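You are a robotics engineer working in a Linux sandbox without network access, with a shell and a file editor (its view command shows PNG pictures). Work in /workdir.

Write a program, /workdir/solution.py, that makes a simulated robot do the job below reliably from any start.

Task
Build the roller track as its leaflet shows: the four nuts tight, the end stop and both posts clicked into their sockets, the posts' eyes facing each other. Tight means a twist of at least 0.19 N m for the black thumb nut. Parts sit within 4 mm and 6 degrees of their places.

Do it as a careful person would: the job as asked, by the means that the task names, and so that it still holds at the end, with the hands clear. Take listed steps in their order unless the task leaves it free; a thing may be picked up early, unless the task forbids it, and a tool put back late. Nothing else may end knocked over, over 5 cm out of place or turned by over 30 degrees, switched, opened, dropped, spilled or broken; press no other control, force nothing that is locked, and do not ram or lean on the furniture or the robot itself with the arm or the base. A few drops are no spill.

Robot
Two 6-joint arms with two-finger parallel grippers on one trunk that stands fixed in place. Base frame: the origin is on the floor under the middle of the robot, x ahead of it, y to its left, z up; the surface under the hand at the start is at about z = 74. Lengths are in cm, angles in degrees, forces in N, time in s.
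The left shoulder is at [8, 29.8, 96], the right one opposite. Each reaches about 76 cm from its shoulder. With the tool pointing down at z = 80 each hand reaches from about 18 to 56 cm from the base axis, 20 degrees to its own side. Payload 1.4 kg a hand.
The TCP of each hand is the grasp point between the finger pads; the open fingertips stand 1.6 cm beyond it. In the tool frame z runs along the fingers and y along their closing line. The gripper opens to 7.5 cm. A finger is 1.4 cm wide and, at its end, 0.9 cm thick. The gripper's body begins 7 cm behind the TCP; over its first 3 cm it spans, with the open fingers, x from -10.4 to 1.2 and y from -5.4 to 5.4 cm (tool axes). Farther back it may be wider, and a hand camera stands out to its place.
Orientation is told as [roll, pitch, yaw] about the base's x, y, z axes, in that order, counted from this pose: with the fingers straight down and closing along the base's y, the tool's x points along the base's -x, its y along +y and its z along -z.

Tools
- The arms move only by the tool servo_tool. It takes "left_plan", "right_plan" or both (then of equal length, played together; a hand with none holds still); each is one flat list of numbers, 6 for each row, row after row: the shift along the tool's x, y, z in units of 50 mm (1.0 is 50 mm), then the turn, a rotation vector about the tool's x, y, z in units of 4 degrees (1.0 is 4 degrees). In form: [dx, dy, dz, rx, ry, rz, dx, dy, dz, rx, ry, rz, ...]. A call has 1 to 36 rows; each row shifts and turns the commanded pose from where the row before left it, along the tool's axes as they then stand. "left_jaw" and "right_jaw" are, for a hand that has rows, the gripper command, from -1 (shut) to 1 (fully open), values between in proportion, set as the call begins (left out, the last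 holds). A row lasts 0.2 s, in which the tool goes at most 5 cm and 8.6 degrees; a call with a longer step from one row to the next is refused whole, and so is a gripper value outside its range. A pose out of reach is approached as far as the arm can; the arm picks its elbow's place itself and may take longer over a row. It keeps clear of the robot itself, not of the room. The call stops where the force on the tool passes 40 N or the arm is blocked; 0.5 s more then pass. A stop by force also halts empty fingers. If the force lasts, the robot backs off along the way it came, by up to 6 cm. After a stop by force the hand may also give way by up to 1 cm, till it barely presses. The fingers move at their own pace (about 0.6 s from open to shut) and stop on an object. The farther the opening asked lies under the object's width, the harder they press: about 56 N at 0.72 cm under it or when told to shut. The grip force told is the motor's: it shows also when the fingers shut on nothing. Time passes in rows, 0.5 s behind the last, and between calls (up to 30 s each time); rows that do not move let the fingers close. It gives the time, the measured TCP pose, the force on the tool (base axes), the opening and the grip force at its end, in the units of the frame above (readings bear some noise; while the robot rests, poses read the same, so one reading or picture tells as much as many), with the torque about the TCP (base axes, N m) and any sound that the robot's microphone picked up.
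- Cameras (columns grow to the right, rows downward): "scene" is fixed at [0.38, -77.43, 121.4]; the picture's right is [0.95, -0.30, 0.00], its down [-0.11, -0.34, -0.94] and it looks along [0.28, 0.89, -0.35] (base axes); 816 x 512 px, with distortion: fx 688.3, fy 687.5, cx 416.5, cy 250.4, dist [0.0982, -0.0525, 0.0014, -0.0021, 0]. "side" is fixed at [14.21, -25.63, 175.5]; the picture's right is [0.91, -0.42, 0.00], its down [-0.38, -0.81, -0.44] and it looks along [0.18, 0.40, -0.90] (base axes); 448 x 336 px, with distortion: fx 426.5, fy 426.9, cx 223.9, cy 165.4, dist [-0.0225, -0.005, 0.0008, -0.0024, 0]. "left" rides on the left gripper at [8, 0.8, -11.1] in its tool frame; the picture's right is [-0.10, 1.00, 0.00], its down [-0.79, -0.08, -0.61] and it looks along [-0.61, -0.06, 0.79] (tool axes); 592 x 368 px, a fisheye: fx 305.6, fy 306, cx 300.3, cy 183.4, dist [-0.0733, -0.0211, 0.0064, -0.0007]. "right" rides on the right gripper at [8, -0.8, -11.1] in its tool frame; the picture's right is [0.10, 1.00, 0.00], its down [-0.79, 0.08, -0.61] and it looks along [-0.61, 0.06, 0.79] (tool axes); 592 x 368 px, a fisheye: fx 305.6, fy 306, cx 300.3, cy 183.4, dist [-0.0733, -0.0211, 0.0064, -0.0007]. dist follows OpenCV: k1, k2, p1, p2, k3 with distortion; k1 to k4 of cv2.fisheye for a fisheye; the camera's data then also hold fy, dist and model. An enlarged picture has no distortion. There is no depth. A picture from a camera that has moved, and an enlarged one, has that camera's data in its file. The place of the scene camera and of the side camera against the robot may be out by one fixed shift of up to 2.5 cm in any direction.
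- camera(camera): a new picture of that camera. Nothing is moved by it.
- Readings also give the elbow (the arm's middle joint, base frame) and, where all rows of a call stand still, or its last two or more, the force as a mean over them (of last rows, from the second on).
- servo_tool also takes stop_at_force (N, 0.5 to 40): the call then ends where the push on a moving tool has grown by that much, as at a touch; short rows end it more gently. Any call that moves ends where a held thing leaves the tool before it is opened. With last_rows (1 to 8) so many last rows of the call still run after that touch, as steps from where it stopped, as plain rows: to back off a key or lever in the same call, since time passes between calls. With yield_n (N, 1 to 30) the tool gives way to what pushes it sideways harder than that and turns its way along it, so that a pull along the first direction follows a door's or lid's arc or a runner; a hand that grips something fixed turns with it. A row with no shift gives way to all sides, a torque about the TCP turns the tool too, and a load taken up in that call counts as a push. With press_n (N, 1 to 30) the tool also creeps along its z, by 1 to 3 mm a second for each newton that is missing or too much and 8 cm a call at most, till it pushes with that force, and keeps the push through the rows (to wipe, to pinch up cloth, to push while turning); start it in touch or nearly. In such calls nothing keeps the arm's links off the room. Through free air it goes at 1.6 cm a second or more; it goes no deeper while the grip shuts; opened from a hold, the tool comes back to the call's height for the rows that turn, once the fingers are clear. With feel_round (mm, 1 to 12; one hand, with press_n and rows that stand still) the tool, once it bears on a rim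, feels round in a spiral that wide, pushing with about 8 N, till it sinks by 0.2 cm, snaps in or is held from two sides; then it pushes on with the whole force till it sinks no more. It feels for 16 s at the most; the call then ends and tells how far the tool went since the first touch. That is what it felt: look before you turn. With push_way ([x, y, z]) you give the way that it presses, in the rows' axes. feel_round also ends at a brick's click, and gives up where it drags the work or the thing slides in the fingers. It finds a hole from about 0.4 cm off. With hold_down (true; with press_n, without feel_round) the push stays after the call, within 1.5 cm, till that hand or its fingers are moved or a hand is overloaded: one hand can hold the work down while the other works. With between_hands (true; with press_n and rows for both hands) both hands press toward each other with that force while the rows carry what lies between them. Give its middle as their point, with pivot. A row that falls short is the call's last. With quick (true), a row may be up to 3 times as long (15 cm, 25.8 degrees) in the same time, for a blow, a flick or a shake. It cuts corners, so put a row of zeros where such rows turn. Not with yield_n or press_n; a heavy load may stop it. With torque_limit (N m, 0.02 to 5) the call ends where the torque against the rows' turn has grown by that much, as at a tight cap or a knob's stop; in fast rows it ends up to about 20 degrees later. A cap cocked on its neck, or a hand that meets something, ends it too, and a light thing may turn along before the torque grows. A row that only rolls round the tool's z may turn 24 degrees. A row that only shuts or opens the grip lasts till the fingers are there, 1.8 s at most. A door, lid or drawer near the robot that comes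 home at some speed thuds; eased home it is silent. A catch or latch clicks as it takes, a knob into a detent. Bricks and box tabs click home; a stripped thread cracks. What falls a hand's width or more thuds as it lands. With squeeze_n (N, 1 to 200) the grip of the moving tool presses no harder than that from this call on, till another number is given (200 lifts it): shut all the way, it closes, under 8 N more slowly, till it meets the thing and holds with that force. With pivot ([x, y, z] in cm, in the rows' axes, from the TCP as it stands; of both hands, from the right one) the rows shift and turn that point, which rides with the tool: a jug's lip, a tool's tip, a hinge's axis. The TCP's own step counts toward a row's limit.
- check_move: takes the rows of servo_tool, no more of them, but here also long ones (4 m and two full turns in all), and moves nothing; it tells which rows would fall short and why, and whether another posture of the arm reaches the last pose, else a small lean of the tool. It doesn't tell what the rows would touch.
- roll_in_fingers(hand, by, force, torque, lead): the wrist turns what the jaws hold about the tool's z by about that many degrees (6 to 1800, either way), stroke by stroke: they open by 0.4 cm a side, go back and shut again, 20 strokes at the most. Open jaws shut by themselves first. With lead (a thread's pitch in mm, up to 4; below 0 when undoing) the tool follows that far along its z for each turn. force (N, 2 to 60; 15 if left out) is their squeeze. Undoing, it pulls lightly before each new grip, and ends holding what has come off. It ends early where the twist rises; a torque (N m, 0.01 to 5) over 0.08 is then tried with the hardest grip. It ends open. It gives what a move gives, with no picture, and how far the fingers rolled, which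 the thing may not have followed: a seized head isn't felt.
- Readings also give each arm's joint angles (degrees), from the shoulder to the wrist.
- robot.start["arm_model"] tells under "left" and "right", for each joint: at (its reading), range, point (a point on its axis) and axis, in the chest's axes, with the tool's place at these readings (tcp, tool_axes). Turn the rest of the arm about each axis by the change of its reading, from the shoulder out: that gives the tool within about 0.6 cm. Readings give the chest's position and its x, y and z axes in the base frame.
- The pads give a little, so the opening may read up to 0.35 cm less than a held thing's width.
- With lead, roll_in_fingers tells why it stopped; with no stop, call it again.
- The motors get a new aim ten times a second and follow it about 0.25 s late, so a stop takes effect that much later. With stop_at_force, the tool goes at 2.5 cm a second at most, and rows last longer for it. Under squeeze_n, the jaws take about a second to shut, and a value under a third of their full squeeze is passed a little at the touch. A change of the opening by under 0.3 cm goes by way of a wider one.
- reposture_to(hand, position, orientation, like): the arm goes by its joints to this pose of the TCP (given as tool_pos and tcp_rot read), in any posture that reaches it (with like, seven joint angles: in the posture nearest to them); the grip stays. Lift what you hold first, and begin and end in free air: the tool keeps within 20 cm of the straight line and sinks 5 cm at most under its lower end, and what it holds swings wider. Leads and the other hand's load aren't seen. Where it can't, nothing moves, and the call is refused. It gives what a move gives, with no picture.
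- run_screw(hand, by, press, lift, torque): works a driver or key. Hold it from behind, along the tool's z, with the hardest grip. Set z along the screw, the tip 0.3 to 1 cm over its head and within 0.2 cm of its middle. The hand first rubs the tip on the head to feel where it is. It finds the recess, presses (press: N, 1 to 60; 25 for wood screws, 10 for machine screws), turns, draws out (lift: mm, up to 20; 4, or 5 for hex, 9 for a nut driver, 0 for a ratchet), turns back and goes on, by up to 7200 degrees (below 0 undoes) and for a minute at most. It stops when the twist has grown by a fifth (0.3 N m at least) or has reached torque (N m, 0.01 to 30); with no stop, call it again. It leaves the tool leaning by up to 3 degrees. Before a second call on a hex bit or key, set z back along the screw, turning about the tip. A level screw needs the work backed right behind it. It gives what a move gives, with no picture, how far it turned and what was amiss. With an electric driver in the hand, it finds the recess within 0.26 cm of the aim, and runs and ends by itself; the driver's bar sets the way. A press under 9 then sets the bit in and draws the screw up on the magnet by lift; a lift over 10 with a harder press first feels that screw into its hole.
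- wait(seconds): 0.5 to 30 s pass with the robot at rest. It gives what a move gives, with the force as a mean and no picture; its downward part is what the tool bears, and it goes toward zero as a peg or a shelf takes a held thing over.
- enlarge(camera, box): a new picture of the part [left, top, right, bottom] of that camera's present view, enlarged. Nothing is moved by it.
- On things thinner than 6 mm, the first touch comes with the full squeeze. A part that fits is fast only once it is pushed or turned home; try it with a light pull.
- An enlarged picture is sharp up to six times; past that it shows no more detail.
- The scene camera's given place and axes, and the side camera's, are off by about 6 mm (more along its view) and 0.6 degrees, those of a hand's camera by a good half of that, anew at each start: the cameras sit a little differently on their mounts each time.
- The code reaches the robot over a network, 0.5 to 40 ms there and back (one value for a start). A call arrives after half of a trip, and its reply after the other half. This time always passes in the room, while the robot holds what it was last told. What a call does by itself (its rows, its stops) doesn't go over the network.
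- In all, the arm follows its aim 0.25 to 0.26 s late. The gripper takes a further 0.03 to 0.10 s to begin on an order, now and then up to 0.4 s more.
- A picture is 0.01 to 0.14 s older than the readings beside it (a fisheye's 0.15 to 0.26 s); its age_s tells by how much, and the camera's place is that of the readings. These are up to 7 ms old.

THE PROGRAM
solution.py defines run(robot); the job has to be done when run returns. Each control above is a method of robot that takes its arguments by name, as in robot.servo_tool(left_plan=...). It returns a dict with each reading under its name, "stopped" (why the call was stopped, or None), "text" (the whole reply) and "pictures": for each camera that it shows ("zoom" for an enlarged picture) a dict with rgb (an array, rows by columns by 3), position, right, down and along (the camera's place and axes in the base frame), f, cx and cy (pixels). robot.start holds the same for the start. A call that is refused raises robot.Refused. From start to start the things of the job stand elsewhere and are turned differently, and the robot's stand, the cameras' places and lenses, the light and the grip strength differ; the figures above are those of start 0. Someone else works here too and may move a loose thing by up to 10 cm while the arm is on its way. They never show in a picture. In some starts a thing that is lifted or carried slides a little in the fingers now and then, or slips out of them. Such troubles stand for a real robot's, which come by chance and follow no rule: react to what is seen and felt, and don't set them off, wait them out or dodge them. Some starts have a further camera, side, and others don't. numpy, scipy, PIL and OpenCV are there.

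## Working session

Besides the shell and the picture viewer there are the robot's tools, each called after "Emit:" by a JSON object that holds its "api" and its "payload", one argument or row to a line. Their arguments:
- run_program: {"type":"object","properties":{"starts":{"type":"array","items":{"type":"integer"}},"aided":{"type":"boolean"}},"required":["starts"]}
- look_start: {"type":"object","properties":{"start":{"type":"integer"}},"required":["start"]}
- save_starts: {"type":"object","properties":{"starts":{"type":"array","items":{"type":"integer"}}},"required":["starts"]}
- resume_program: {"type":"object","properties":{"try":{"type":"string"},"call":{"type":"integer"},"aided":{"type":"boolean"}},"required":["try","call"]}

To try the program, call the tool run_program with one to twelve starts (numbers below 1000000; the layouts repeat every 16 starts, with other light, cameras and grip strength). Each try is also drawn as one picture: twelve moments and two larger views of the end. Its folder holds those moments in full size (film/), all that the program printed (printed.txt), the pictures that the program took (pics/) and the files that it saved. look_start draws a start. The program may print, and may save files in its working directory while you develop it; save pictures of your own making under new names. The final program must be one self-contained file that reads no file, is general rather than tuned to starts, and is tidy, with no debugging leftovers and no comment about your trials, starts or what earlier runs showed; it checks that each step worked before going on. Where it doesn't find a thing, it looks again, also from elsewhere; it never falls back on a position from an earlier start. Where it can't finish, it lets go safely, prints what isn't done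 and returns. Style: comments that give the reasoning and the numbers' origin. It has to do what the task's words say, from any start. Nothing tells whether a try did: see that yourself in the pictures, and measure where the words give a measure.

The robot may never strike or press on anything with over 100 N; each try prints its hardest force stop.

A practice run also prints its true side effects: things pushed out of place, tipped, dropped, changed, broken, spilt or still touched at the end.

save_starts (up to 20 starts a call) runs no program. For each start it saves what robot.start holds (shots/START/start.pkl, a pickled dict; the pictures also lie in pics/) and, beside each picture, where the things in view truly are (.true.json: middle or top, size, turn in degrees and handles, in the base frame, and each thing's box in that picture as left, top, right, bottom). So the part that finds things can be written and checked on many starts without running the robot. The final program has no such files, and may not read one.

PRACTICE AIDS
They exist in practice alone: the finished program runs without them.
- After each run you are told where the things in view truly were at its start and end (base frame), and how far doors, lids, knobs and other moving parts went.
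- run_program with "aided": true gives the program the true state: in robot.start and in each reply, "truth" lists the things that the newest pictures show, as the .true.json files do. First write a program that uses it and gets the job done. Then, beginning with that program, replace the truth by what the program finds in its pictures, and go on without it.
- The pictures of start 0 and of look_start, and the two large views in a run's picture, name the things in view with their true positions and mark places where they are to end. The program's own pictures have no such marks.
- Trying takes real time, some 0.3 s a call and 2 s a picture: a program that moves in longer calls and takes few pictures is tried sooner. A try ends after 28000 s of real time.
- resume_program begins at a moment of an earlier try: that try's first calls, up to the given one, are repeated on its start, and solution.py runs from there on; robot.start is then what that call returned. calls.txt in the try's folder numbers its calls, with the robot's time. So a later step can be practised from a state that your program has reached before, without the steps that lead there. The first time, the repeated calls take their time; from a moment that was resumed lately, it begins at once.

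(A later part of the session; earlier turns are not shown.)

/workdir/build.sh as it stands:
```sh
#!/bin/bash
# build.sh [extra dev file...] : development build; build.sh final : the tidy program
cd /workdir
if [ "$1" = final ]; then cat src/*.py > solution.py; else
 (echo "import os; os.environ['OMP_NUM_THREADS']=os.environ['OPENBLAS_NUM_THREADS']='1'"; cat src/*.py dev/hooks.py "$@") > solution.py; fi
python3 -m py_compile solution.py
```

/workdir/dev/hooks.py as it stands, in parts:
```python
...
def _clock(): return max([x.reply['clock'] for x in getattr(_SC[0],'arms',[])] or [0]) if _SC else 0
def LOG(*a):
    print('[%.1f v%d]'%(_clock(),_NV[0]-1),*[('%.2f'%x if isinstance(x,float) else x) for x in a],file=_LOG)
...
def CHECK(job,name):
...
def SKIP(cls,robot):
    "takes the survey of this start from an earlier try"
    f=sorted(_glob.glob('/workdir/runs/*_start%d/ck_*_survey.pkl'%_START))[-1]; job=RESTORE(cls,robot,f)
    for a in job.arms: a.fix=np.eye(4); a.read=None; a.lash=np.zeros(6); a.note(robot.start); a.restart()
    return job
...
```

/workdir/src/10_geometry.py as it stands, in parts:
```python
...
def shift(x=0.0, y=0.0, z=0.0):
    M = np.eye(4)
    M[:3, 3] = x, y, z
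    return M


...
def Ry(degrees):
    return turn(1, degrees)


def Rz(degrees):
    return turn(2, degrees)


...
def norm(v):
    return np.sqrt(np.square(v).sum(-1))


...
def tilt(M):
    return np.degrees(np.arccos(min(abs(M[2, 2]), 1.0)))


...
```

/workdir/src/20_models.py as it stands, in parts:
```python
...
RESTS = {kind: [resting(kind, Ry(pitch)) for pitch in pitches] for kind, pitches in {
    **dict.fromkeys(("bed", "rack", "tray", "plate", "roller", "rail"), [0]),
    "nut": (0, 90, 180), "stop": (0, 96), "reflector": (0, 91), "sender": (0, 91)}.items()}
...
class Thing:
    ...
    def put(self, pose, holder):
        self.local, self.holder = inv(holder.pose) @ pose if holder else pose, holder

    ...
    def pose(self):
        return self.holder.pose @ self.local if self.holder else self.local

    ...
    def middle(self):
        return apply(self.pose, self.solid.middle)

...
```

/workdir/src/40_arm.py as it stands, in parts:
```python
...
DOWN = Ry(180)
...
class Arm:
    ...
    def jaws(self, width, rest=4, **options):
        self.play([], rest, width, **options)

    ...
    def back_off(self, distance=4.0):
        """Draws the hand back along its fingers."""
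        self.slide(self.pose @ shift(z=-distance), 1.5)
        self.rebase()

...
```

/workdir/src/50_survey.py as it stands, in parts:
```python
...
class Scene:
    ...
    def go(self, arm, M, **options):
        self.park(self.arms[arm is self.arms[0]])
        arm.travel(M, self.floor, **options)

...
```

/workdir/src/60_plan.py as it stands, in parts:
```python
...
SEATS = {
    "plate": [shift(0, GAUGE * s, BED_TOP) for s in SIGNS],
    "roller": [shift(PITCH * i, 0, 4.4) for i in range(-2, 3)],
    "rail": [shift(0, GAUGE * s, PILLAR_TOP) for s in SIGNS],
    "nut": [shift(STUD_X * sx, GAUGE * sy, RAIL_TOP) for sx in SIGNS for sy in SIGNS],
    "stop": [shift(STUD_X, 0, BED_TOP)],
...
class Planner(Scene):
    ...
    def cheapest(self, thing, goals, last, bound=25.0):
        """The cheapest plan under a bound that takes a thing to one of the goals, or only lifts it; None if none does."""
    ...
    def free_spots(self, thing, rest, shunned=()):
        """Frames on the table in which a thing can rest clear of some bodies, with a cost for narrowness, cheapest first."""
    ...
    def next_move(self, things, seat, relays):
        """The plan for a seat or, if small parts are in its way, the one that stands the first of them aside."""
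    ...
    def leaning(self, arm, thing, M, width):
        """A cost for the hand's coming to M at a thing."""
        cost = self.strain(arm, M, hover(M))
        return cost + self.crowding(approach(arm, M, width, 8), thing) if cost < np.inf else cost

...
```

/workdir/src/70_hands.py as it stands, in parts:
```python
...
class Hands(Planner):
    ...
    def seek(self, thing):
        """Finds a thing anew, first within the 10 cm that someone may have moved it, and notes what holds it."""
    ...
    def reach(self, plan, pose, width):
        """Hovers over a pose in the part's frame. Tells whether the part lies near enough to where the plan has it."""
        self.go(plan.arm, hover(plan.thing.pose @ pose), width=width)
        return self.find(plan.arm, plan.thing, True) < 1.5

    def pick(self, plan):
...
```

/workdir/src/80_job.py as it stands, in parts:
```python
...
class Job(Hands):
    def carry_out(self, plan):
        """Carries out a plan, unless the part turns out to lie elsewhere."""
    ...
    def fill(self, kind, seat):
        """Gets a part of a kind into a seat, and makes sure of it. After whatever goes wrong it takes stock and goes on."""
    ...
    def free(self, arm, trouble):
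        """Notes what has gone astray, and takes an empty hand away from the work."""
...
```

```bash
cd /workdir; cat > dev/e19.py <<'E'
def _drop(job,thing,lean,height):
    "practice only: lets a part fall, to try the recovery"
    plan=job.cheapest(thing,None,False) 
    arm=plan.arm; job.reach(plan,plan.grasp.pick,plan.grasp.opening); job.pick(plan)
    spots=job.free_spots(thing,RESTS[thing.kind][-1]); best=(np.inf,None)
    for c,M in spots[:300:3]:
        for a in range(0,360,30):
            T=M@shift(z=height)@Rz(a)@Ry(lean)@DOWN
            if c<best[0]: best=min(best,(c+job.leaning(arm,thing,T,5),T),key=first)
    job.go(arm,best[1]); LOG('DROP',thing.kind,thing.middle,tilt(thing.pose))
    thing.put(thing.pose,None); arm.held=None; arm.jaws(7.5); arm.back_off(); job.lost.append(thing)
def _recover(job,thing,insert):
    for _ in range(9):
        try:
            if _clock()>720: return
            while job.lost: job.seek(job.lost[0]); job.lost.pop(0)
            CHECK(job,'sought')
            if thing.pose[2,2]>0.8: LOG('UPRIGHT'); return True
            job.stuck=[]; plan=job.next_move([thing],SEATS[thing.kind][0],0); arm=plan.arm
            LOG('PLAN',plan.thing.kind,arm.side,plan.cost,plan.thing.middle,"lean %.0f %.0f"%(tilt(plan.thing.pose@plan.grasp.pick),tilt(plan.goal@plan.grasp.hold)),plan.goal[:2,3],tilt(plan.goal))
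            job.carry_out(plan)
        except Trouble as t:
            LOG('TROUBLE',t); CHECK(job,'trouble')
            if isinstance(t,Missing): return
            for arm in job.arms: job.free(arm,t)
def run(robot):
    try:
        job=SKIP(Job,robot)
        easiest=lambda kind: min([t for t in job.things if t.kind==kind and not t.holder],key=lambda t:norm((t.middle-(42,10*np.sign(t.middle[1]),0))[:2]))
        if _START in (35,40,45,47,32,39):
            nut=easiest('nut')
            for lean,h in {35:[(-60,7),(-40,9)],40:[(-45,5),(-65,9)],45:[(-65,9),(-30,6)],47:[(-55,4.5),(-65,8)],32:[(-65,6),(-50,9)],39:[(-70,8),(-45,5)]}[_START]*2:
                if _clock()>480: break
                _drop(job,nut,lean,h)
                if not _recover(job,nut,False): break
        elif _START in (34,44,38):
            t=easiest({34:'stop',44:'sender',38:'reflector'}[_START]); _drop(job,t,-40,8.5)
            if _recover(job,t,True): job.fill(t.kind,SEATS[t.kind][0]); CHECK(job,'in')
        else:
            Job.tighten=lambda *a:None; Job.confirm=lambda *a:None
            job.fill('rail',SEATS['rail'][0]); CHECK(job,'rail')
            for kind,k in (('nut',0),('nut',2),('rail',1),('nut',1),('nut',3)):
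                if _clock()>640: break
                job.fill(kind,SEATS[kind][k]); CHECK(job,'%s%d'%(kind,k))
    except Exception: LOG(_tb.format_exc())
E
./build.sh dev/e19.py; for s in 32 34 35 38 39 40 41 44 45 47 43 49; do ls runs/*_start$s/ck_*survey.pkl | tail -1; done
```

```text
runs/021_start32/ck_124.90_survey.pkl
runs/021_start34/ck_116.60_survey.pkl
runs/021_start35/ck_114.30_survey.pkl
runs/026_start38/ck_105.50_survey.pkl
runs/021_start39/ck_114.20_survey.pkl
runs/021_start40/ck_111.30_survey.pkl
runs/026_start41/ck_107.70_survey.pkl
runs/026_start44/ck_103.40_survey.pkl
runs/026_start45/ck_112.40_survey.pkl
runs/026_start47/ck_107.30_survey.pkl
runs/021_start43/ck_116.50_survey.pkl
runs/028_start49/ck_141.30_survey.pkl
```

Emit:
{"api": "run_program", "payload": {
  "starts": [35,40,45,47,32,39,34,44,38,41,43,50]
}}

```text
start 35: the program ran to its end; ended at 657 s after 242 calls; force stops 0; side effects: none; picture: runs/031_start35/film.png
truly, at the start (base frame, cm): track bed middle [34.3, 36.5, 77.9], turned 91.0 degrees; notched side plate middle [50.2, 37.5, 77.1], turned -108.0 degrees; guide rail middle [50.5, -10.6, 74.6], turned -2.0 degrees; notched side plate middle [55.1, 35.9, 77.1], turned -108.0 degrees; guide rail middle [54.7, 6.8, 74.6], turned 120.0 degrees; track roller middle [29.8, 12.2, 76.0], turned -93.0 degrees; track roller middle [29.7, 8.6, 76.0], turned -93.0 degrees; track roller middle [29.5, 5.0, 76.0], turned -93.0 degrees; track roller middle [29.3, 1.4, 76.0], turned -93.0 degrees; track roller middle [29.2, -2.2, 76.0], turned -93.0 degrees; black thumb nut middle [58.4, 21.6, 74.7], turned 124.0 degrees; black thumb nut middle [20.4, 5.2, 74.7], turned -171.0 degrees; black thumb nut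 middle [22.4, 22.5, 74.7], turned -41.0 degrees; black thumb nut middle [22.5, -11.8, 74.7], turned -129.0 degrees; light sender middle [32.5, 19.0, 78.2], turned -160.0 degrees; reflector post middle [44.0, 20.0, 78.2], turned -4.0 degrees
truly, at the end (base frame, cm): track bed middle [34.3, 36.5, 77.9], turned 91.0 degrees; notched side plate middle [50.2, 37.5, 77.1], turned -108.0 degrees; guide rail middle [50.5, -10.6, 74.6], turned -2.0 degrees; notched side plate middle [55.1, 35.9, 77.1], turned -108.0 degrees; guide rail middle [54.7, 6.8, 74.6], turned 120.0 degrees; track roller middle [29.8, 12.2, 76.0], turned -93.0 degrees; track roller middle [29.7, 8.6, 76.0], turned -93.0 degrees; track roller middle [29.5, 5.0, 76.0], turned -93.0 degrees; track roller middle [29.3, 1.4, 76.0], turned -93.0 degrees; track roller middle [29.2, -2.2, 76.0], turned -93.0 degrees; black thumb nut middle [58.4, 21.6, 74.7], turned 124.0 degrees; black thumb nut middle [20.4, 5.2, 74.7], turned -171.0 degrees; black thumb nut middle [22.4, 22.5, 74.7], turned -41.0 degrees; black thumb nut middle [42.5, 2.0, 74.7], turned -141.0 degrees; light sender middle [32.5, 19.0, 78.2], turned -160.0 degrees; reflector post middle [44.0, 20.0, 78.2], turned -4.0 degrees

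start 40: the program ran to its end; ended at 485 s after 185 calls; force stops 0; side effects: none; picture: runs/031_start40/film.png
truly, at the start (base frame, cm): track bed middle [29.9, 24.7, 77.9], turned -88.0 degrees; notched side plate middle [42.4, 25.9, 77.1], turned -93.0 degrees; guide rail middle [46.3, 0.7, 74.6], turned -89.0 degrees; notched side plate middle [47.5, 25.6, 77.1], turned -93.0 degrees; guide rail middle [53.7, -0.8, 74.6], turned -92.0 degrees; track roller middle [22.7, 6.2, 76.0], turned -93.0 degrees; track roller middle [22.5, 2.6, 76.0], turned -93.0 degrees; track roller middle [22.3, -0.9, 76.0], turned -93.0 degrees; track roller middle [22.1, -4.5, 76.0], turned -93.0 degrees; track roller middle [21.9, -8.1, 76.0], turned -93.0 degrees; black thumb nut middle [34.4, -11.3, 74.7], turned 138.0 degrees; black thumb nut middle [49.0, -17.6, 74.7], turned -68.0 degrees; black thumb nut middle [53.3, 26.2, 74.7], turned 145.0 degrees; black thumb nut middle [39.9, -1.7, 74.7], turned -27.0 degrees; light sender middle [33.9, -6.3, 78.2], turned -126.0 degrees; reflector post middle [33.6, 8.1, 78.2], turned 8.0 degrees
truly, at the end (base frame, cm): track bed middle [29.9, 24.7, 77.9], turned -88.0 degrees; notched side plate middle [42.4, 25.9, 77.1], turned -93.0 degrees; guide rail middle [46.3, 0.7, 74.6], turned -89.0 degrees; notched side plate middle [47.5, 25.6, 77.1], turned -93.0 degrees; guide rail middle [53.7, -0.8, 74.6], turned -92.0 degrees; track roller middle [22.7, 6.2, 76.0], turned -93.0 degrees; track roller middle [22.5, 2.6, 76.0], turned -93.0 degrees; track roller middle [22.3, -0.9, 76.0], turned -93.0 degrees; track roller middle [22.1, -4.5, 76.0], turned -93.0 degrees; track roller middle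 [21.9, -8.1, 76.0], turned -93.0 degrees; black thumb nut middle [38.2, -9.5, 74.7], turned -172.0 degrees; black thumb nut middle [49.0, -17.6, 74.7], turned -68.0 degrees; black thumb nut middle [53.3, 26.2, 74.7], turned 145.0 degrees; black thumb nut middle [39.9, -1.7, 74.7], turned -27.0 degrees; light sender middle [32.0, 0.4, 78.2], turned 0.0 degrees; reflector post middle [33.6, 8.1, 78.2], turned 8.0 degrees

start 45: the program ran to its end; ended at 785 s after 288 calls; force stops 0; side effects: none; picture: runs/031_start45/film.png
truly, at the start (base frame, cm): track bed middle [30.4, 8.3, 77.9], turned -90.0 degrees; notched side plate middle [42.0, 17.1, 77.1], turned -91.0 degrees; guide rail middle [52.2, -17.0, 74.6], turned -83.0 degrees; notched side plate middle [47.2, 17.0, 77.1], turned -91.0 degrees; guide rail middle [57.8, -13.9, 74.6], turned -90.0 degrees; track roller middle [28.2, -9.7, 76.0], turned -90.0 degrees; track roller middle [28.2, -13.3, 76.0], turned -90.0 degrees; track roller middle [28.2, -16.9, 76.0], turned -90.0 degrees; track roller middle [28.2, -20.5, 76.0], turned -90.0 degrees; track roller middle [28.2, -24.1, 76.0], turned -90.0 degrees; black thumb nut middle [55.9, 6.8, 74.7], turned -2.0 degrees; black thumb nut middle [38.8, -7.8, 74.7], turned 50.0 degrees; black thumb nut middle [44.2, -28.9, 74.7], turned 64.0 degrees; black thumb nut middle [27.2, -29.7, 74.7], turned 50.0 degrees; light sender middle [55.6, 14.1, 78.2], turned 48.0 degrees; reflector post middle [37.3, -29.0, 78.2], turned 59.0 degrees
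truly, at the end (base frame, cm): track bed middle [30.4, 8.3, 77.9], turned -90.0 degrees; notched side plate middle [42.0, 17.1, 77.1], turned -91.0 degrees; guide rail middle [52.2, -17.0, 74.6], turned -83.0 degrees; notched side plate middle [47.2, 17.0, 77.1], turned -91.0 degrees; guide rail middle [57.8, -13.9, 74.6], turned -90.0 degrees; track roller middle [28.2, -9.7, 76.0], turned -90.0 degrees; track roller middle [28.2, -13.3, 76.0], turned -90.0 degrees; track roller middle [28.2, -16.9, 76.0], turned -90.0 degrees; track roller middle [28.2, -20.5, 76.0], turned -90.0 degrees; track roller middle [28.2, -24.1, 76.0], turned -90.0 degrees; black thumb nut middle [55.9, 6.8, 74.7], turned -2.0 degrees; black thumb nut middle [38.2, -9.7, 74.7], turned 173.0 degrees; black thumb nut middle [44.2, -28.9, 74.7], turned 64.0 degrees; black thumb nut middle [27.2, -29.7, 74.7], turned 50.0 degrees; light sender middle [55.6, 14.1, 78.2], turned 48.0 degrees; reflector post middle [37.3, -29.0, 78.2], turned 59.0 degrees

start 47: the program ran to its end; ended at 536 s after 211 calls; force stops 0; side effects: none; picture: runs/031_start47/film.png
truly, at the start (base frame, cm): track bed middle [32.3, 15.2, 77.9], turned -100.0 degrees; notched side plate middle [46.2, 19.2, 77.1], turned -92.0 degrees; guide rail middle [52.7, -6.3, 74.6], turned -91.0 degrees; notched side plate middle [51.4, 19.0, 77.1], turned -92.0 degrees; guide rail middle [56.3, -5.0, 74.6], turned -91.0 degrees; track roller middle [31.7, -3.7, 76.0], turned -92.0 degrees; track roller middle [31.6, -7.3, 76.0], turned -92.0 degrees; track roller middle [31.5, -10.9, 76.0], turned -92.0 degrees; track roller middle [31.3, -14.4, 76.0], turned -92.0 degrees; track roller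 middle [31.2, -18.0, 76.0], turned -92.0 degrees; black thumb nut middle [48.3, 4.7, 74.7], turned -152.0 degrees; black thumb nut middle [42.8, -3.7, 74.7], turned 118.0 degrees; black thumb nut middle [46.0, -16.4, 74.7], turned 139.0 degrees; black thumb nut middle [35.5, -24.8, 74.7], turned -46.0 degrees; light sender middle [56.9, 10.5, 78.2], turned -100.0 degrees; reflector post middle [26.8, -24.1, 78.2], turned -86.0 degrees
truly, at the end (base frame, cm): track bed middle [32.3, 15.2, 77.9], turned -100.0 degrees; notched side plate middle [46.2, 19.2, 77.1], turned -92.0 degrees; guide rail middle [52.5, -6.4, 74.6], turned -92.0 degrees; notched side plate middle [51.4, 19.0, 77.1], turned -92.0 degrees; guide rail middle [56.3, -5.0, 74.6], turned -91.0 degrees; track roller middle [31.7, -3.7, 76.0], turned -92.0 degrees; track roller middle [31.6, -7.3, 76.0], turned -92.0 degrees; track roller middle [31.5, -10.9, 76.0], turned -92.0 degrees; track roller middle [31.3, -14.4, 76.0], turned -92.0 degrees; track roller middle [31.2, -18.0, 76.0], turned -92.0 degrees; black thumb nut middle [48.3, 4.7, 74.7], turned -152.0 degrees; black thumb nut middle [42.8, -4.0, 74.7], turned 53.0 degrees; black thumb nut middle [46.0, -16.4, 74.7], turned 139.0 degrees; black thumb nut middle [35.5, -24.8, 74.7], turned -46.0 degrees; light sender middle [56.9, 10.5, 78.2], turned -100.0 degrees; reflector post middle [26.8, -24.1, 78.2], turned -86.0 degrees

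start 32: the program ran to its end; ended at 750 s after 264 calls; force stops 0; side effects: none; picture: runs/031_start32/film.png
truly, at the start (base frame, cm): track bed middle [31.3, 27.6, 77.9], turned -95.0 degrees; notched side plate middle [50.4, 30.7, 77.1], turned -111.0 degrees; guide rail middle [50.0, -5.5, 74.6], turned -90.0 degrees; notched side plate middle [55.3, 28.8, 77.1], turned -111.0 degrees; guide rail middle [57.3, 5.8, 74.6], turned -96.0 degrees; track roller middle [29.3, 6.5, 76.0], turned -90.0 degrees; track roller middle [29.3, 2.9, 76.0], turned -90.0 degrees; track roller middle [29.3, -0.7, 76.0], turned -90.0 degrees; track roller middle [29.3, -4.3, 76.0], turned -90.0 degrees; track roller middle [29.3, -7.9, 76.0], turned -90.0 degrees; black thumb nut middle [39.8, 8.9, 74.7], turned 82.0 degrees; black thumb nut middle [39.9, -10.7, 74.7], turned -100.0 degrees; black thumb nut middle [21.8, -5.5, 74.7], turned -131.0 degrees; black thumb nut middle [42.1, -16.2, 74.7], turned -91.0 degrees; light sender middle [45.4, 6.0, 78.2], turned 102.0 degrees; reflector post middle [43.0, -2.4, 78.2], turned -102.0 degrees
truly, at the end (base frame, cm): track bed middle [31.3, 27.6, 77.9], turned -95.0 degrees; notched side plate middle [50.6, 30.6, 77.1], turned -111.0 degrees; guide rail middle [50.0, -5.5, 74.6], turned -90.0 degrees; notched side plate middle [55.3, 28.8, 77.1], turned -111.0 degrees; guide rail middle [57.3, 5.8, 74.6], turned -96.0 degrees; track roller middle [29.3, 6.5, 76.0], turned -90.0 degrees; track roller middle [29.3, 2.9, 76.0], turned -90.0 degrees; track roller middle [29.3, -0.7, 76.0], turned -90.0 degrees; track roller middle [29.3, -4.3, 76.0], turned -90.0 degrees; track roller middle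 [29.3, -7.9, 76.0], turned -90.0 degrees; black thumb nut middle [39.8, 8.9, 74.7], turned 82.0 degrees; black thumb nut middle [45.3, 14.9, 74.7], turned -23.0 degrees; black thumb nut middle [21.8, -5.5, 74.7], turned -131.0 degrees; black thumb nut middle [42.1, -16.2, 74.7], turned -91.0 degrees; light sender middle [37.8, -5.0, 78.2], turned -45.0 degrees; reflector post middle [43.0, -2.4, 78.2], turned -102.0 degrees

start 39: the program ran to its end; ended at 488 s after 201 calls; force stops 0; side effects: none; picture: runs/031_start39/film.png
truly, at the start (base frame, cm): track bed middle [32.1, 19.2, 77.9], turned -85.0 degrees; notched side plate middle [45.1, 19.1, 77.1], turned -88.0 degrees; guide rail middle [52.2, -9.0, 74.6], turned -83.0 degrees; notched side plate middle [50.3, 19.2, 77.1], turned -88.0 degrees; guide rail middle [58.2, -6.1, 74.6], turned -84.0 degrees; track roller middle [26.8, -1.4, 76.0], turned -92.0 degrees; track roller middle [26.7, -5.0, 76.0], turned -92.0 degrees; track roller middle [26.6, -8.6, 76.0], turned -92.0 degrees; track roller middle [26.5, -12.2, 76.0], turned -92.0 degrees; track roller middle [26.4, -15.8, 76.0], turned -92.0 degrees; black thumb nut middle [55.9, 30.0, 74.7], turned -93.0 degrees; black thumb nut middle [38.1, 0.0, 74.7], turned -168.0 degrees; black thumb nut middle [34.6, -16.8, 74.7], turned 29.0 degrees; black thumb nut middle [45.3, -13.1, 74.7], turned 173.0 degrees; light sender middle [43.4, 2.1, 78.2], turned 156.0 degrees; reflector post middle [57.0, 11.5, 78.2], turned -95.0 degrees
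truly, at the end (base frame, cm): track bed middle [32.1, 19.2, 77.9], turned -85.0 degrees; notched side plate middle [45.1, 19.1, 77.1], turned -88.0 degrees; guide rail middle [52.2, -9.0, 74.6], turned -83.0 degrees; notched side plate middle [50.3, 19.2, 77.1], turned -88.0 degrees; guide rail middle [58.2, -6.1, 74.6], turned -84.0 degrees; track roller middle [26.8, -1.4, 76.0], turned -92.0 degrees; track roller middle [26.7, -5.0, 76.0], turned -92.0 degrees; track roller middle [26.6, -8.6, 76.0], turned -92.0 degrees; track roller middle [26.5, -12.2, 76.0], turned -92.0 degrees; track roller middle [26.4, -15.8, 76.0], turned -92.0 degrees; black thumb nut middle [55.9, 30.0, 74.7], turned -93.0 degrees; black thumb nut middle [38.1, 0.0, 74.7], turned -168.0 degrees; black thumb nut middle [34.6, -16.8, 74.7], turned 29.0 degrees; black thumb nut middle [43.5, -6.5, 74.7], turned -51.0 degrees; light sender middle [43.4, 2.1, 78.2], turned 156.0 degrees; reflector post middle [57.0, 11.5, 78.2], turned -95.0 degrees

start 34: the program ran to its end; ended at 1085 s after 296 calls; force stops 0; side effects: none; picture: runs/031_start34/film.png
truly, at the start (base frame, cm): track bed middle [33.9, 32.3, 77.9], turned -95.0 degrees; notched side plate middle [46.7, 31.0, 77.1], turned -90.0 degrees; guide rail middle [53.2, 2.1, 74.6], turned 93.0 degrees; notched side plate middle [51.9, 31.0, 77.1], turned -90.0 degrees; guide rail middle [58.2, 8.5, 74.6], turned -87.0 degrees; track roller middle [31.1, 12.6, 76.0], turned -91.0 degrees; track roller middle [31.1, 9.0, 76.0], turned -91.0 degrees; track roller middle [31.1, 5.4, 76.0], turned -91.0 degrees; track roller middle [31.0, 1.8, 76.0], turned -91.0 degrees; track roller middle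 [31.0, -1.8, 76.0], turned -91.0 degrees; black thumb nut middle [57.1, 28.2, 74.7], turned 37.0 degrees; black thumb nut middle [50.3, 44.9, 74.7], turned 158.0 degrees; black thumb nut middle [45.5, 4.1, 74.7], turned 36.0 degrees; black thumb nut middle [33.3, -7.6, 74.7], turned 103.0 degrees; light sender middle [56.7, 23.6, 78.2], turned 83.0 degrees; reflector post middle [42.4, 14.3, 78.2], turned -72.0 degrees
truly, at the end (base frame, cm): track bed middle [33.9, 32.3, 77.9], turned -95.0 degrees; notched side plate middle [46.7, 31.0, 77.1], turned -90.0 degrees; guide rail middle [53.2, 2.1, 74.6], turned 93.0 degrees; notched side plate middle [51.9, 31.0, 77.1], turned -90.0 degrees; guide rail middle [58.2, 8.5, 74.6], turned -87.0 degrees; track roller middle [31.1, 12.6, 76.0], turned -91.0 degrees; track roller middle [31.1, 9.0, 76.0], turned -91.0 degrees; track roller middle [31.1, 5.4, 76.0], turned -91.0 degrees; track roller middle [31.0, 1.8, 76.0], turned -91.0 degrees; track roller middle [31.0, -1.8, 76.0], turned -91.0 degrees; black thumb nut middle [57.1, 28.2, 74.7], turned 37.0 degrees; black thumb nut middle [50.3, 44.9, 74.7], turned 158.0 degrees; black thumb nut middle [45.5, 4.1, 74.7], turned 36.0 degrees; black thumb nut middle [33.3, -7.6, 74.7], turned 103.0 degrees; light sender middle [56.7, 23.6, 78.2], turned 83.0 degrees; reflector post middle [42.4, 14.3, 78.2], turned -72.0 degrees
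Trouble: the stop does not show where it was
Trouble: the stop does not show where it was
Trouble: the stop does not show where it was
Trouble: the stop does not show where it was
Trouble: the stop does not show where it was

start 44: the program ran to its end; ended at 161 s after 83 calls; force stops 0; side effects: none; picture: runs/031_start44/film.png
truly, at the start (base frame, cm): track bed middle [32.6, 13.9, 77.9], turned -88.0 degrees; notched side plate middle [48.6, 20.2, 77.1], turned -72.0 degrees; guide rail middle [52.9, -6.2, 74.6], turned -88.0 degrees; notched side plate middle [53.5, 21.8, 77.1], turned -72.0 degrees; guide rail middle [57.6, -15.3, 74.6], turned -93.0 degrees; track roller middle [27.9, -3.7, 76.0], turned -88.0 degrees; track roller middle [28.1, -7.3, 76.0], turned -88.0 degrees; track roller middle [28.2, -10.9, 76.0], turned -88.0 degrees; track roller middle [28.3, -14.5, 76.0], turned -88.0 degrees; track roller middle [28.4, -18.1, 76.0], turned -88.0 degrees; black thumb nut middle [47.4, -11.1, 74.7], turned -150.0 degrees; black thumb nut middle [36.7, -12.3, 74.7], turned -108.0 degrees; black thumb nut middle [45.3, 5.6, 74.7], turned -164.0 degrees; black thumb nut middle [42.5, -22.5, 74.7], turned -87.0 degrees; light sender middle [48.2, -6.1, 78.2], turned -102.0 degrees; reflector post middle [42.1, -7.2, 78.2], turned 137.0 degrees
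truly, at the end (base frame, cm): track bed middle [32.6, 13.9, 77.9], turned -88.0 degrees; notched side plate middle [48.6, 20.2, 77.1], turned -72.0 degrees; guide rail middle [52.9, -6.2, 74.6], turned -88.0 degrees; notched side plate middle [53.5, 21.8, 77.1], turned -72.0 degrees; guide rail middle [57.6, -15.3, 74.6], turned -93.0 degrees; track roller middle [27.9, -3.7, 76.0], turned -88.0 degrees; track roller middle [28.1, -7.3, 76.0], turned -88.0 degrees; track roller middle [28.2, -10.9, 76.0], turned -88.0 degrees; track roller middle [28.3, -14.5, 76.0], turned -88.0 degrees; track roller middle [28.4, -18.1, 76.0], turned -88.0 degrees; black thumb nut middle [47.4, -11.1, 74.7], turned -150.0 degrees; black thumb nut middle [36.7, -12.3, 74.7], turned -108.0 degrees; black thumb nut middle [45.3, 5.6, 74.7], turned -164.0 degrees; black thumb nut middle [42.5, -22.5, 74.7], turned -87.0 degrees; light sender middle [26.4, 13.7, 79.2], turned -88.0 degrees; reflector post middle [42.1, -7.2, 78.2], turned 137.0 degrees

start 38: the program ran to its end; ended at 391 s after 194 calls; force stops 0; side effects: none; picture: runs/031_start38/film.png
truly, at the start (base frame, cm): track bed middle [34.1, 14.6, 77.9], turned -91.0 degrees; notched side plate middle [49.3, 18.7, 77.1], turned -100.0 degrees; guide rail middle [52.4, -9.0, 74.6], turned -90.0 degrees; notched side plate middle [54.5, 17.8, 77.1], turned -100.0 degrees; guide rail middle [58.1, -9.3, 74.6], turned -89.0 degrees; track roller middle [29.3, -3.7, 76.0], turned -97.0 degrees; track roller middle [28.9, -7.2, 76.0], turned -97.0 degrees; track roller middle [28.4, -10.8, 76.0], turned -97.0 degrees; track roller middle [28.0, -14.4, 76.0], turned -97.0 degrees;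 track roller middle [27.6, -18.0, 76.0], turned -97.0 degrees; black thumb nut middle [50.4, -24.8, 74.7], turned -98.0 degrees; black thumb nut middle [48.1, -2.0, 74.7], turned 89.0 degrees; black thumb nut middle [39.9, -5.0, 74.7], turned -19.0 degrees; black thumb nut middle [40.7, -25.6, 74.7], turned -154.0 degrees; light sender middle [40.3, -13.7, 78.2], turned 154.0 degrees; reflector post middle [42.2, -18.9, 78.2], turned 72.0 degrees
truly, at the end (base frame, cm): track bed middle [34.1, 14.6, 77.9], turned -91.0 degrees; notched side plate middle [49.3, 18.7, 77.1], turned -100.0 degrees; guide rail middle [52.4, -9.0, 74.6], turned -90.0 degrees; notched side plate middle [54.5, 17.8, 77.1], turned -100.0 degrees; guide rail middle [58.1, -9.3, 74.6], turned -89.0 degrees; track roller middle [29.3, -3.7, 76.0], turned -97.0 degrees; track roller middle [28.9, -7.2, 76.0], turned -97.0 degrees; track roller middle [28.4, -10.8, 76.0], turned -97.0 degrees; track roller middle [28.0, -14.4, 76.0], turned -97.0 degrees; track roller middle [27.6, -18.0, 76.0], turned -97.0 degrees; black thumb nut middle [50.4, -24.8, 74.7], turned -98.0 degrees; black thumb nut middle [48.1, -2.0, 74.7], turned 89.0 degrees; black thumb nut middle [39.9, -5.0, 74.7], turned -19.0 degrees; black thumb nut middle [40.7, -25.6, 74.7], turned -154.0 degrees; light sender middle [36.1, -8.7, 78.2], turned 119.0 degrees; reflector post middle [40.3, 14.6, 79.2], turned -91.0 degrees
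Trouble: the reflector is not rightly between the fingers, which shut to 2.2 cm

start 41: the program ran to its end; ended at 417 s after 287 calls; force stops 0; side effects: none; picture: runs/031_start41/film.png
truly, at the start (base frame, cm): track bed middle [37.8, 10.5, 77.9], turned -96.0 degrees; notched side plate middle [50.8, 20.1, 77.1], turned -88.0 degrees; guide rail middle [57.8, -12.7, 74.6], turned -93.0 degrees; notched side plate middle [56.0, 20.3, 77.1], turned -88.0 degrees; guide rail middle [61.9, -16.6, 74.6], turned -89.0 degrees; track roller middle [34.9, -9.6, 76.0], turned -91.0 degrees; track roller middle [34.9, -13.2, 76.0], turned -91.0 degrees; track roller middle [34.8, -16.8, 76.0], turned -91.0 degrees; track roller middle [34.7, -20.4, 76.0], turned -91.0 degrees; track roller middle [34.6, -24.0, 76.0], turned -91.0 degrees; black thumb nut middle [54.9, 3.3, 74.7], turned 102.0 degrees; black thumb nut middle [50.5, -4.2, 74.7], turned 51.0 degrees; black thumb nut middle [27.2, -8.2, 74.7], turned -177.0 degrees; black thumb nut middle [57.7, -31.7, 74.7], turned 152.0 degrees; light sender middle [44.2, -22.6, 78.2], turned 92.0 degrees; reflector post middle [48.7, -28.5, 78.2], turned -112.0 degrees
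truly, at the end (base frame, cm): track bed middle [37.8, 10.5, 77.9], turned -96.0 degrees; notched side plate middle [50.8, 20.1, 77.1], turned -88.0 degrees; guide rail middle [41.4, 10.1, 80.2], turned -96.0 degrees; notched side plate middle [56.0, 20.3, 77.1], turned -88.0 degrees; guide rail middle [34.1, 10.8, 80.2], turned -96.0 degrees; track roller middle [34.9, -9.6, 76.0], turned -91.0 degrees; track roller middle [34.9, -13.2, 76.0], turned -91.0 degrees; track roller middle [34.8, -16.8, 76.0], turned -91.0 degrees; track roller middle [34.7, -20.4, 76.0], turned -91.0 degrees; track roller middle [34.6, -24.0, 76.0], turned -91.0 degrees; black thumb nut middle [33.1, 0.1, 82.1], turned 98.0 degrees; black thumb nut middle [42.4, 20.8, 82.1], turned -39.0 degrees; black thumb nut middle [40.3, -0.7, 82.1], turned 172.0 degrees; black thumb nut middle [35.3, 21.6, 82.1], turned -161.0 degrees; light sender middle [44.2, -22.6, 78.2], turned 92.0 degrees; reflector post middle [48.7, -28.5, 78.2], turned -112.0 degrees
Trouble: the nut slipped out of the fingers

start 43: the program ran to its end; ended at 432 s after 260 calls; force stops 0; side effects: none; picture: runs/031_start43/film.png
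truly, at the start (base frame, cm): track bed middle [37.7, 10.5, 77.9], turned -97.0 degrees; notched side plate middle [52.9, 11.8, 77.1], turned -89.0 degrees; guide rail middle [57.8, -12.6, 74.6], turned -84.0 degrees; notched side plate middle [58.1, 11.9, 77.1], turned -89.0 degrees; guide rail middle [63.7, -16.7, 74.6], turned -88.0 degrees; track roller middle [34.0, -9.2, 76.0], turned -94.0 degrees; track roller middle [33.7, -12.8, 76.0], turned -94.0 degrees; track roller middle [33.5, -16.4, 76.0], turned -94.0 degrees; track roller middle [33.2, -20.0, 76.0], turned -94.0 degrees; track roller middle [33.0, -23.6, 76.0], turned -94.0 degrees; black thumb nut middle [42.9, -8.0, 74.7], turned 29.0 degrees; black thumb nut middle [30.2, -29.2, 74.7], turned 10.0 degrees; black thumb nut middle [43.1, -24.3, 74.7], turned -7.0 degrees; black thumb nut middle [49.7, -8.3, 74.7], turned -119.0 degrees; light sender middle [39.3, -30.2, 78.2], turned -88.0 degrees; reflector post middle [63.3, 15.0, 78.2], turned -144.0 degrees
truly, at the end (base frame, cm): track bed middle [37.8, 10.5, 77.9], turned -97.0 degrees; notched side plate middle [52.9, 11.8, 77.1], turned -89.0 degrees; guide rail middle [41.3, 10.1, 80.2], turned -97.0 degrees; notched side plate middle [58.1, 11.9, 77.1], turned -89.0 degrees; guide rail middle [34.1, 10.9, 80.2], turned 83.0 degrees; track roller middle [34.0, -9.2, 76.0], turned -94.0 degrees; track roller middle [33.7, -12.8, 76.0], turned -94.0 degrees; track roller middle [33.5, -16.4, 76.0], turned -94.0 degrees; track roller middle [33.2, -20.0, 76.0], turned -94.0 degrees; track roller middle [33.0, -23.6, 76.0], turned -94.0 degrees; black thumb nut middle [40.1, -0.6, 82.1], turned 115.0 degrees; black thumb nut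 middle [32.9, 0.2, 82.1], turned 9.0 degrees; black thumb nut middle [35.4, 21.7, 82.1], turned 116.0 degrees; black thumb nut middle [42.6, 20.8, 82.1], turned 161.0 degrees; light sender middle [39.3, -30.2, 78.2], turned -88.0 degrees; reflector post middle [63.3, 15.0, 78.2], turned -144.0 degrees

start 50: the program ran to its end; ended at 266 s after 174 calls; force stops 0; side effects: none; picture: runs/031_start50/film.png
truly, at the start (base frame, cm): track bed middle [33.9, 32.3, 77.9], turned -95.0 degrees; notched side plate middle [46.7, 31.0, 77.1], turned -90.0 degrees; guide rail middle [53.2, 2.1, 74.6], turned 93.0 degrees; notched side plate middle [51.9, 31.0, 77.1], turned -90.0 degrees; guide rail middle [58.2, 8.6, 74.6], turned -87.0 degrees; track roller middle [31.1, 12.6, 76.0], turned -91.0 degrees; track roller middle [31.1, 9.0, 76.0], turned -91.0 degrees; track roller middle [31.1, 5.4, 76.0], turned -91.0 degrees; track roller middle [31.0, 1.8, 76.0], turned -91.0 degrees; track roller middle [31.0, -1.8, 76.0], turned -91.0 degrees; black thumb nut middle [57.1, 28.2, 74.7], turned 37.0 degrees; black thumb nut middle [50.3, 44.9, 74.7], turned 158.0 degrees; black thumb nut middle [45.5, 4.2, 74.7], turned 36.0 degrees; black thumb nut middle [33.3, -7.6, 74.7], turned 103.0 degrees; light sender middle [56.7, 23.6, 78.2], turned 83.0 degrees; reflector post middle [42.4, 14.3, 78.2], turned -72.0 degrees
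truly, at the end (base frame, cm): track bed middle [33.9, 32.3, 77.9], turned -95.0 degrees; notched side plate middle [46.7, 31.0, 77.1], turned -90.0 degrees; guide rail middle [37.5, 32.0, 80.2], turned -95.0 degrees; notched side plate middle [51.9, 31.0, 77.1], turned -90.0 degrees; guide rail middle [30.3, 32.6, 80.2], turned 85.0 degrees; track roller middle [31.1, 12.6, 76.0], turned -91.0 degrees; track roller middle [31.1, 9.0, 76.0], turned -91.0 degrees; track roller middle [31.1, 5.4, 76.0], turned -91.0 degrees; track roller middle [31.0, 1.8, 76.0], turned -91.0 degrees; track roller middle [31.0, -1.8, 76.0], turned -91.0 degrees; black thumb nut middle [31.2, 43.4, 82.1], turned 32.0 degrees; black thumb nut middle [36.5, 21.2, 82.1], turned 61.0 degrees; black thumb nut middle [29.4, 21.8, 82.1], turned 116.0 degrees; black thumb nut middle [38.4, 42.8, 82.1], turned -24.0 degrees; light sender middle [56.7, 23.6, 78.2], turned 83.0 degrees; reflector post middle [42.4, 14.3, 78.2], turned -72.0 degrees
```

```bash
cd /workdir; ls; wc -l src/*; ls dev | head -80
```

```text
__pycache__
build.sh
dev
mont.py
pics
runs
shots
solution.py
src
start0
tmp
   182 src/10_geometry.py
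   150 src/20_models.py
   260 src/30_vision.py
   172 src/35_search.py
   267 src/40_arm.py
   272 src/50_survey.py
   439 src/60_plan.py
   351 src/70_hands.py
   113 src/80_job.py
  2206 total
__pycache__
ba.py
base.py
ck.sh
d1.py
d10.py
d11.py
d12.py
d13.py
d14.py
d15.py
d16.py
d17.py
d18.py
d19.py
d2.py
d20.py
d21.py
d22.py
d23.py
d24.py
d25.py
d26.py
d27.py
d28.py
d29.py
d3.py
d30.py
d31.py
d32.py
d4.py
d5.py
d6.py
d7.py
d8.py
d9.py
e10.py
e11.py
e12.py
e13.py
e14.py
e15.py
e16.py
e17.py
e18.py
e19.py
e2.py
e3.py
e4.py
e5.py
e6.py
e7.py
e8.py
e9.py
e_survey.py
f1.py
f2.py
f3.py
g1.py
g2.py
g3.py
hooks.py
k1.py
k2.py
k3.py
kin0.py
lg.sh
models0.py
n1.py
n2.py
n3.py
n4.py
off.py
p1.py
p2.py
p3.py
pall.sh
plot.py
prof.py
prof2.py
```

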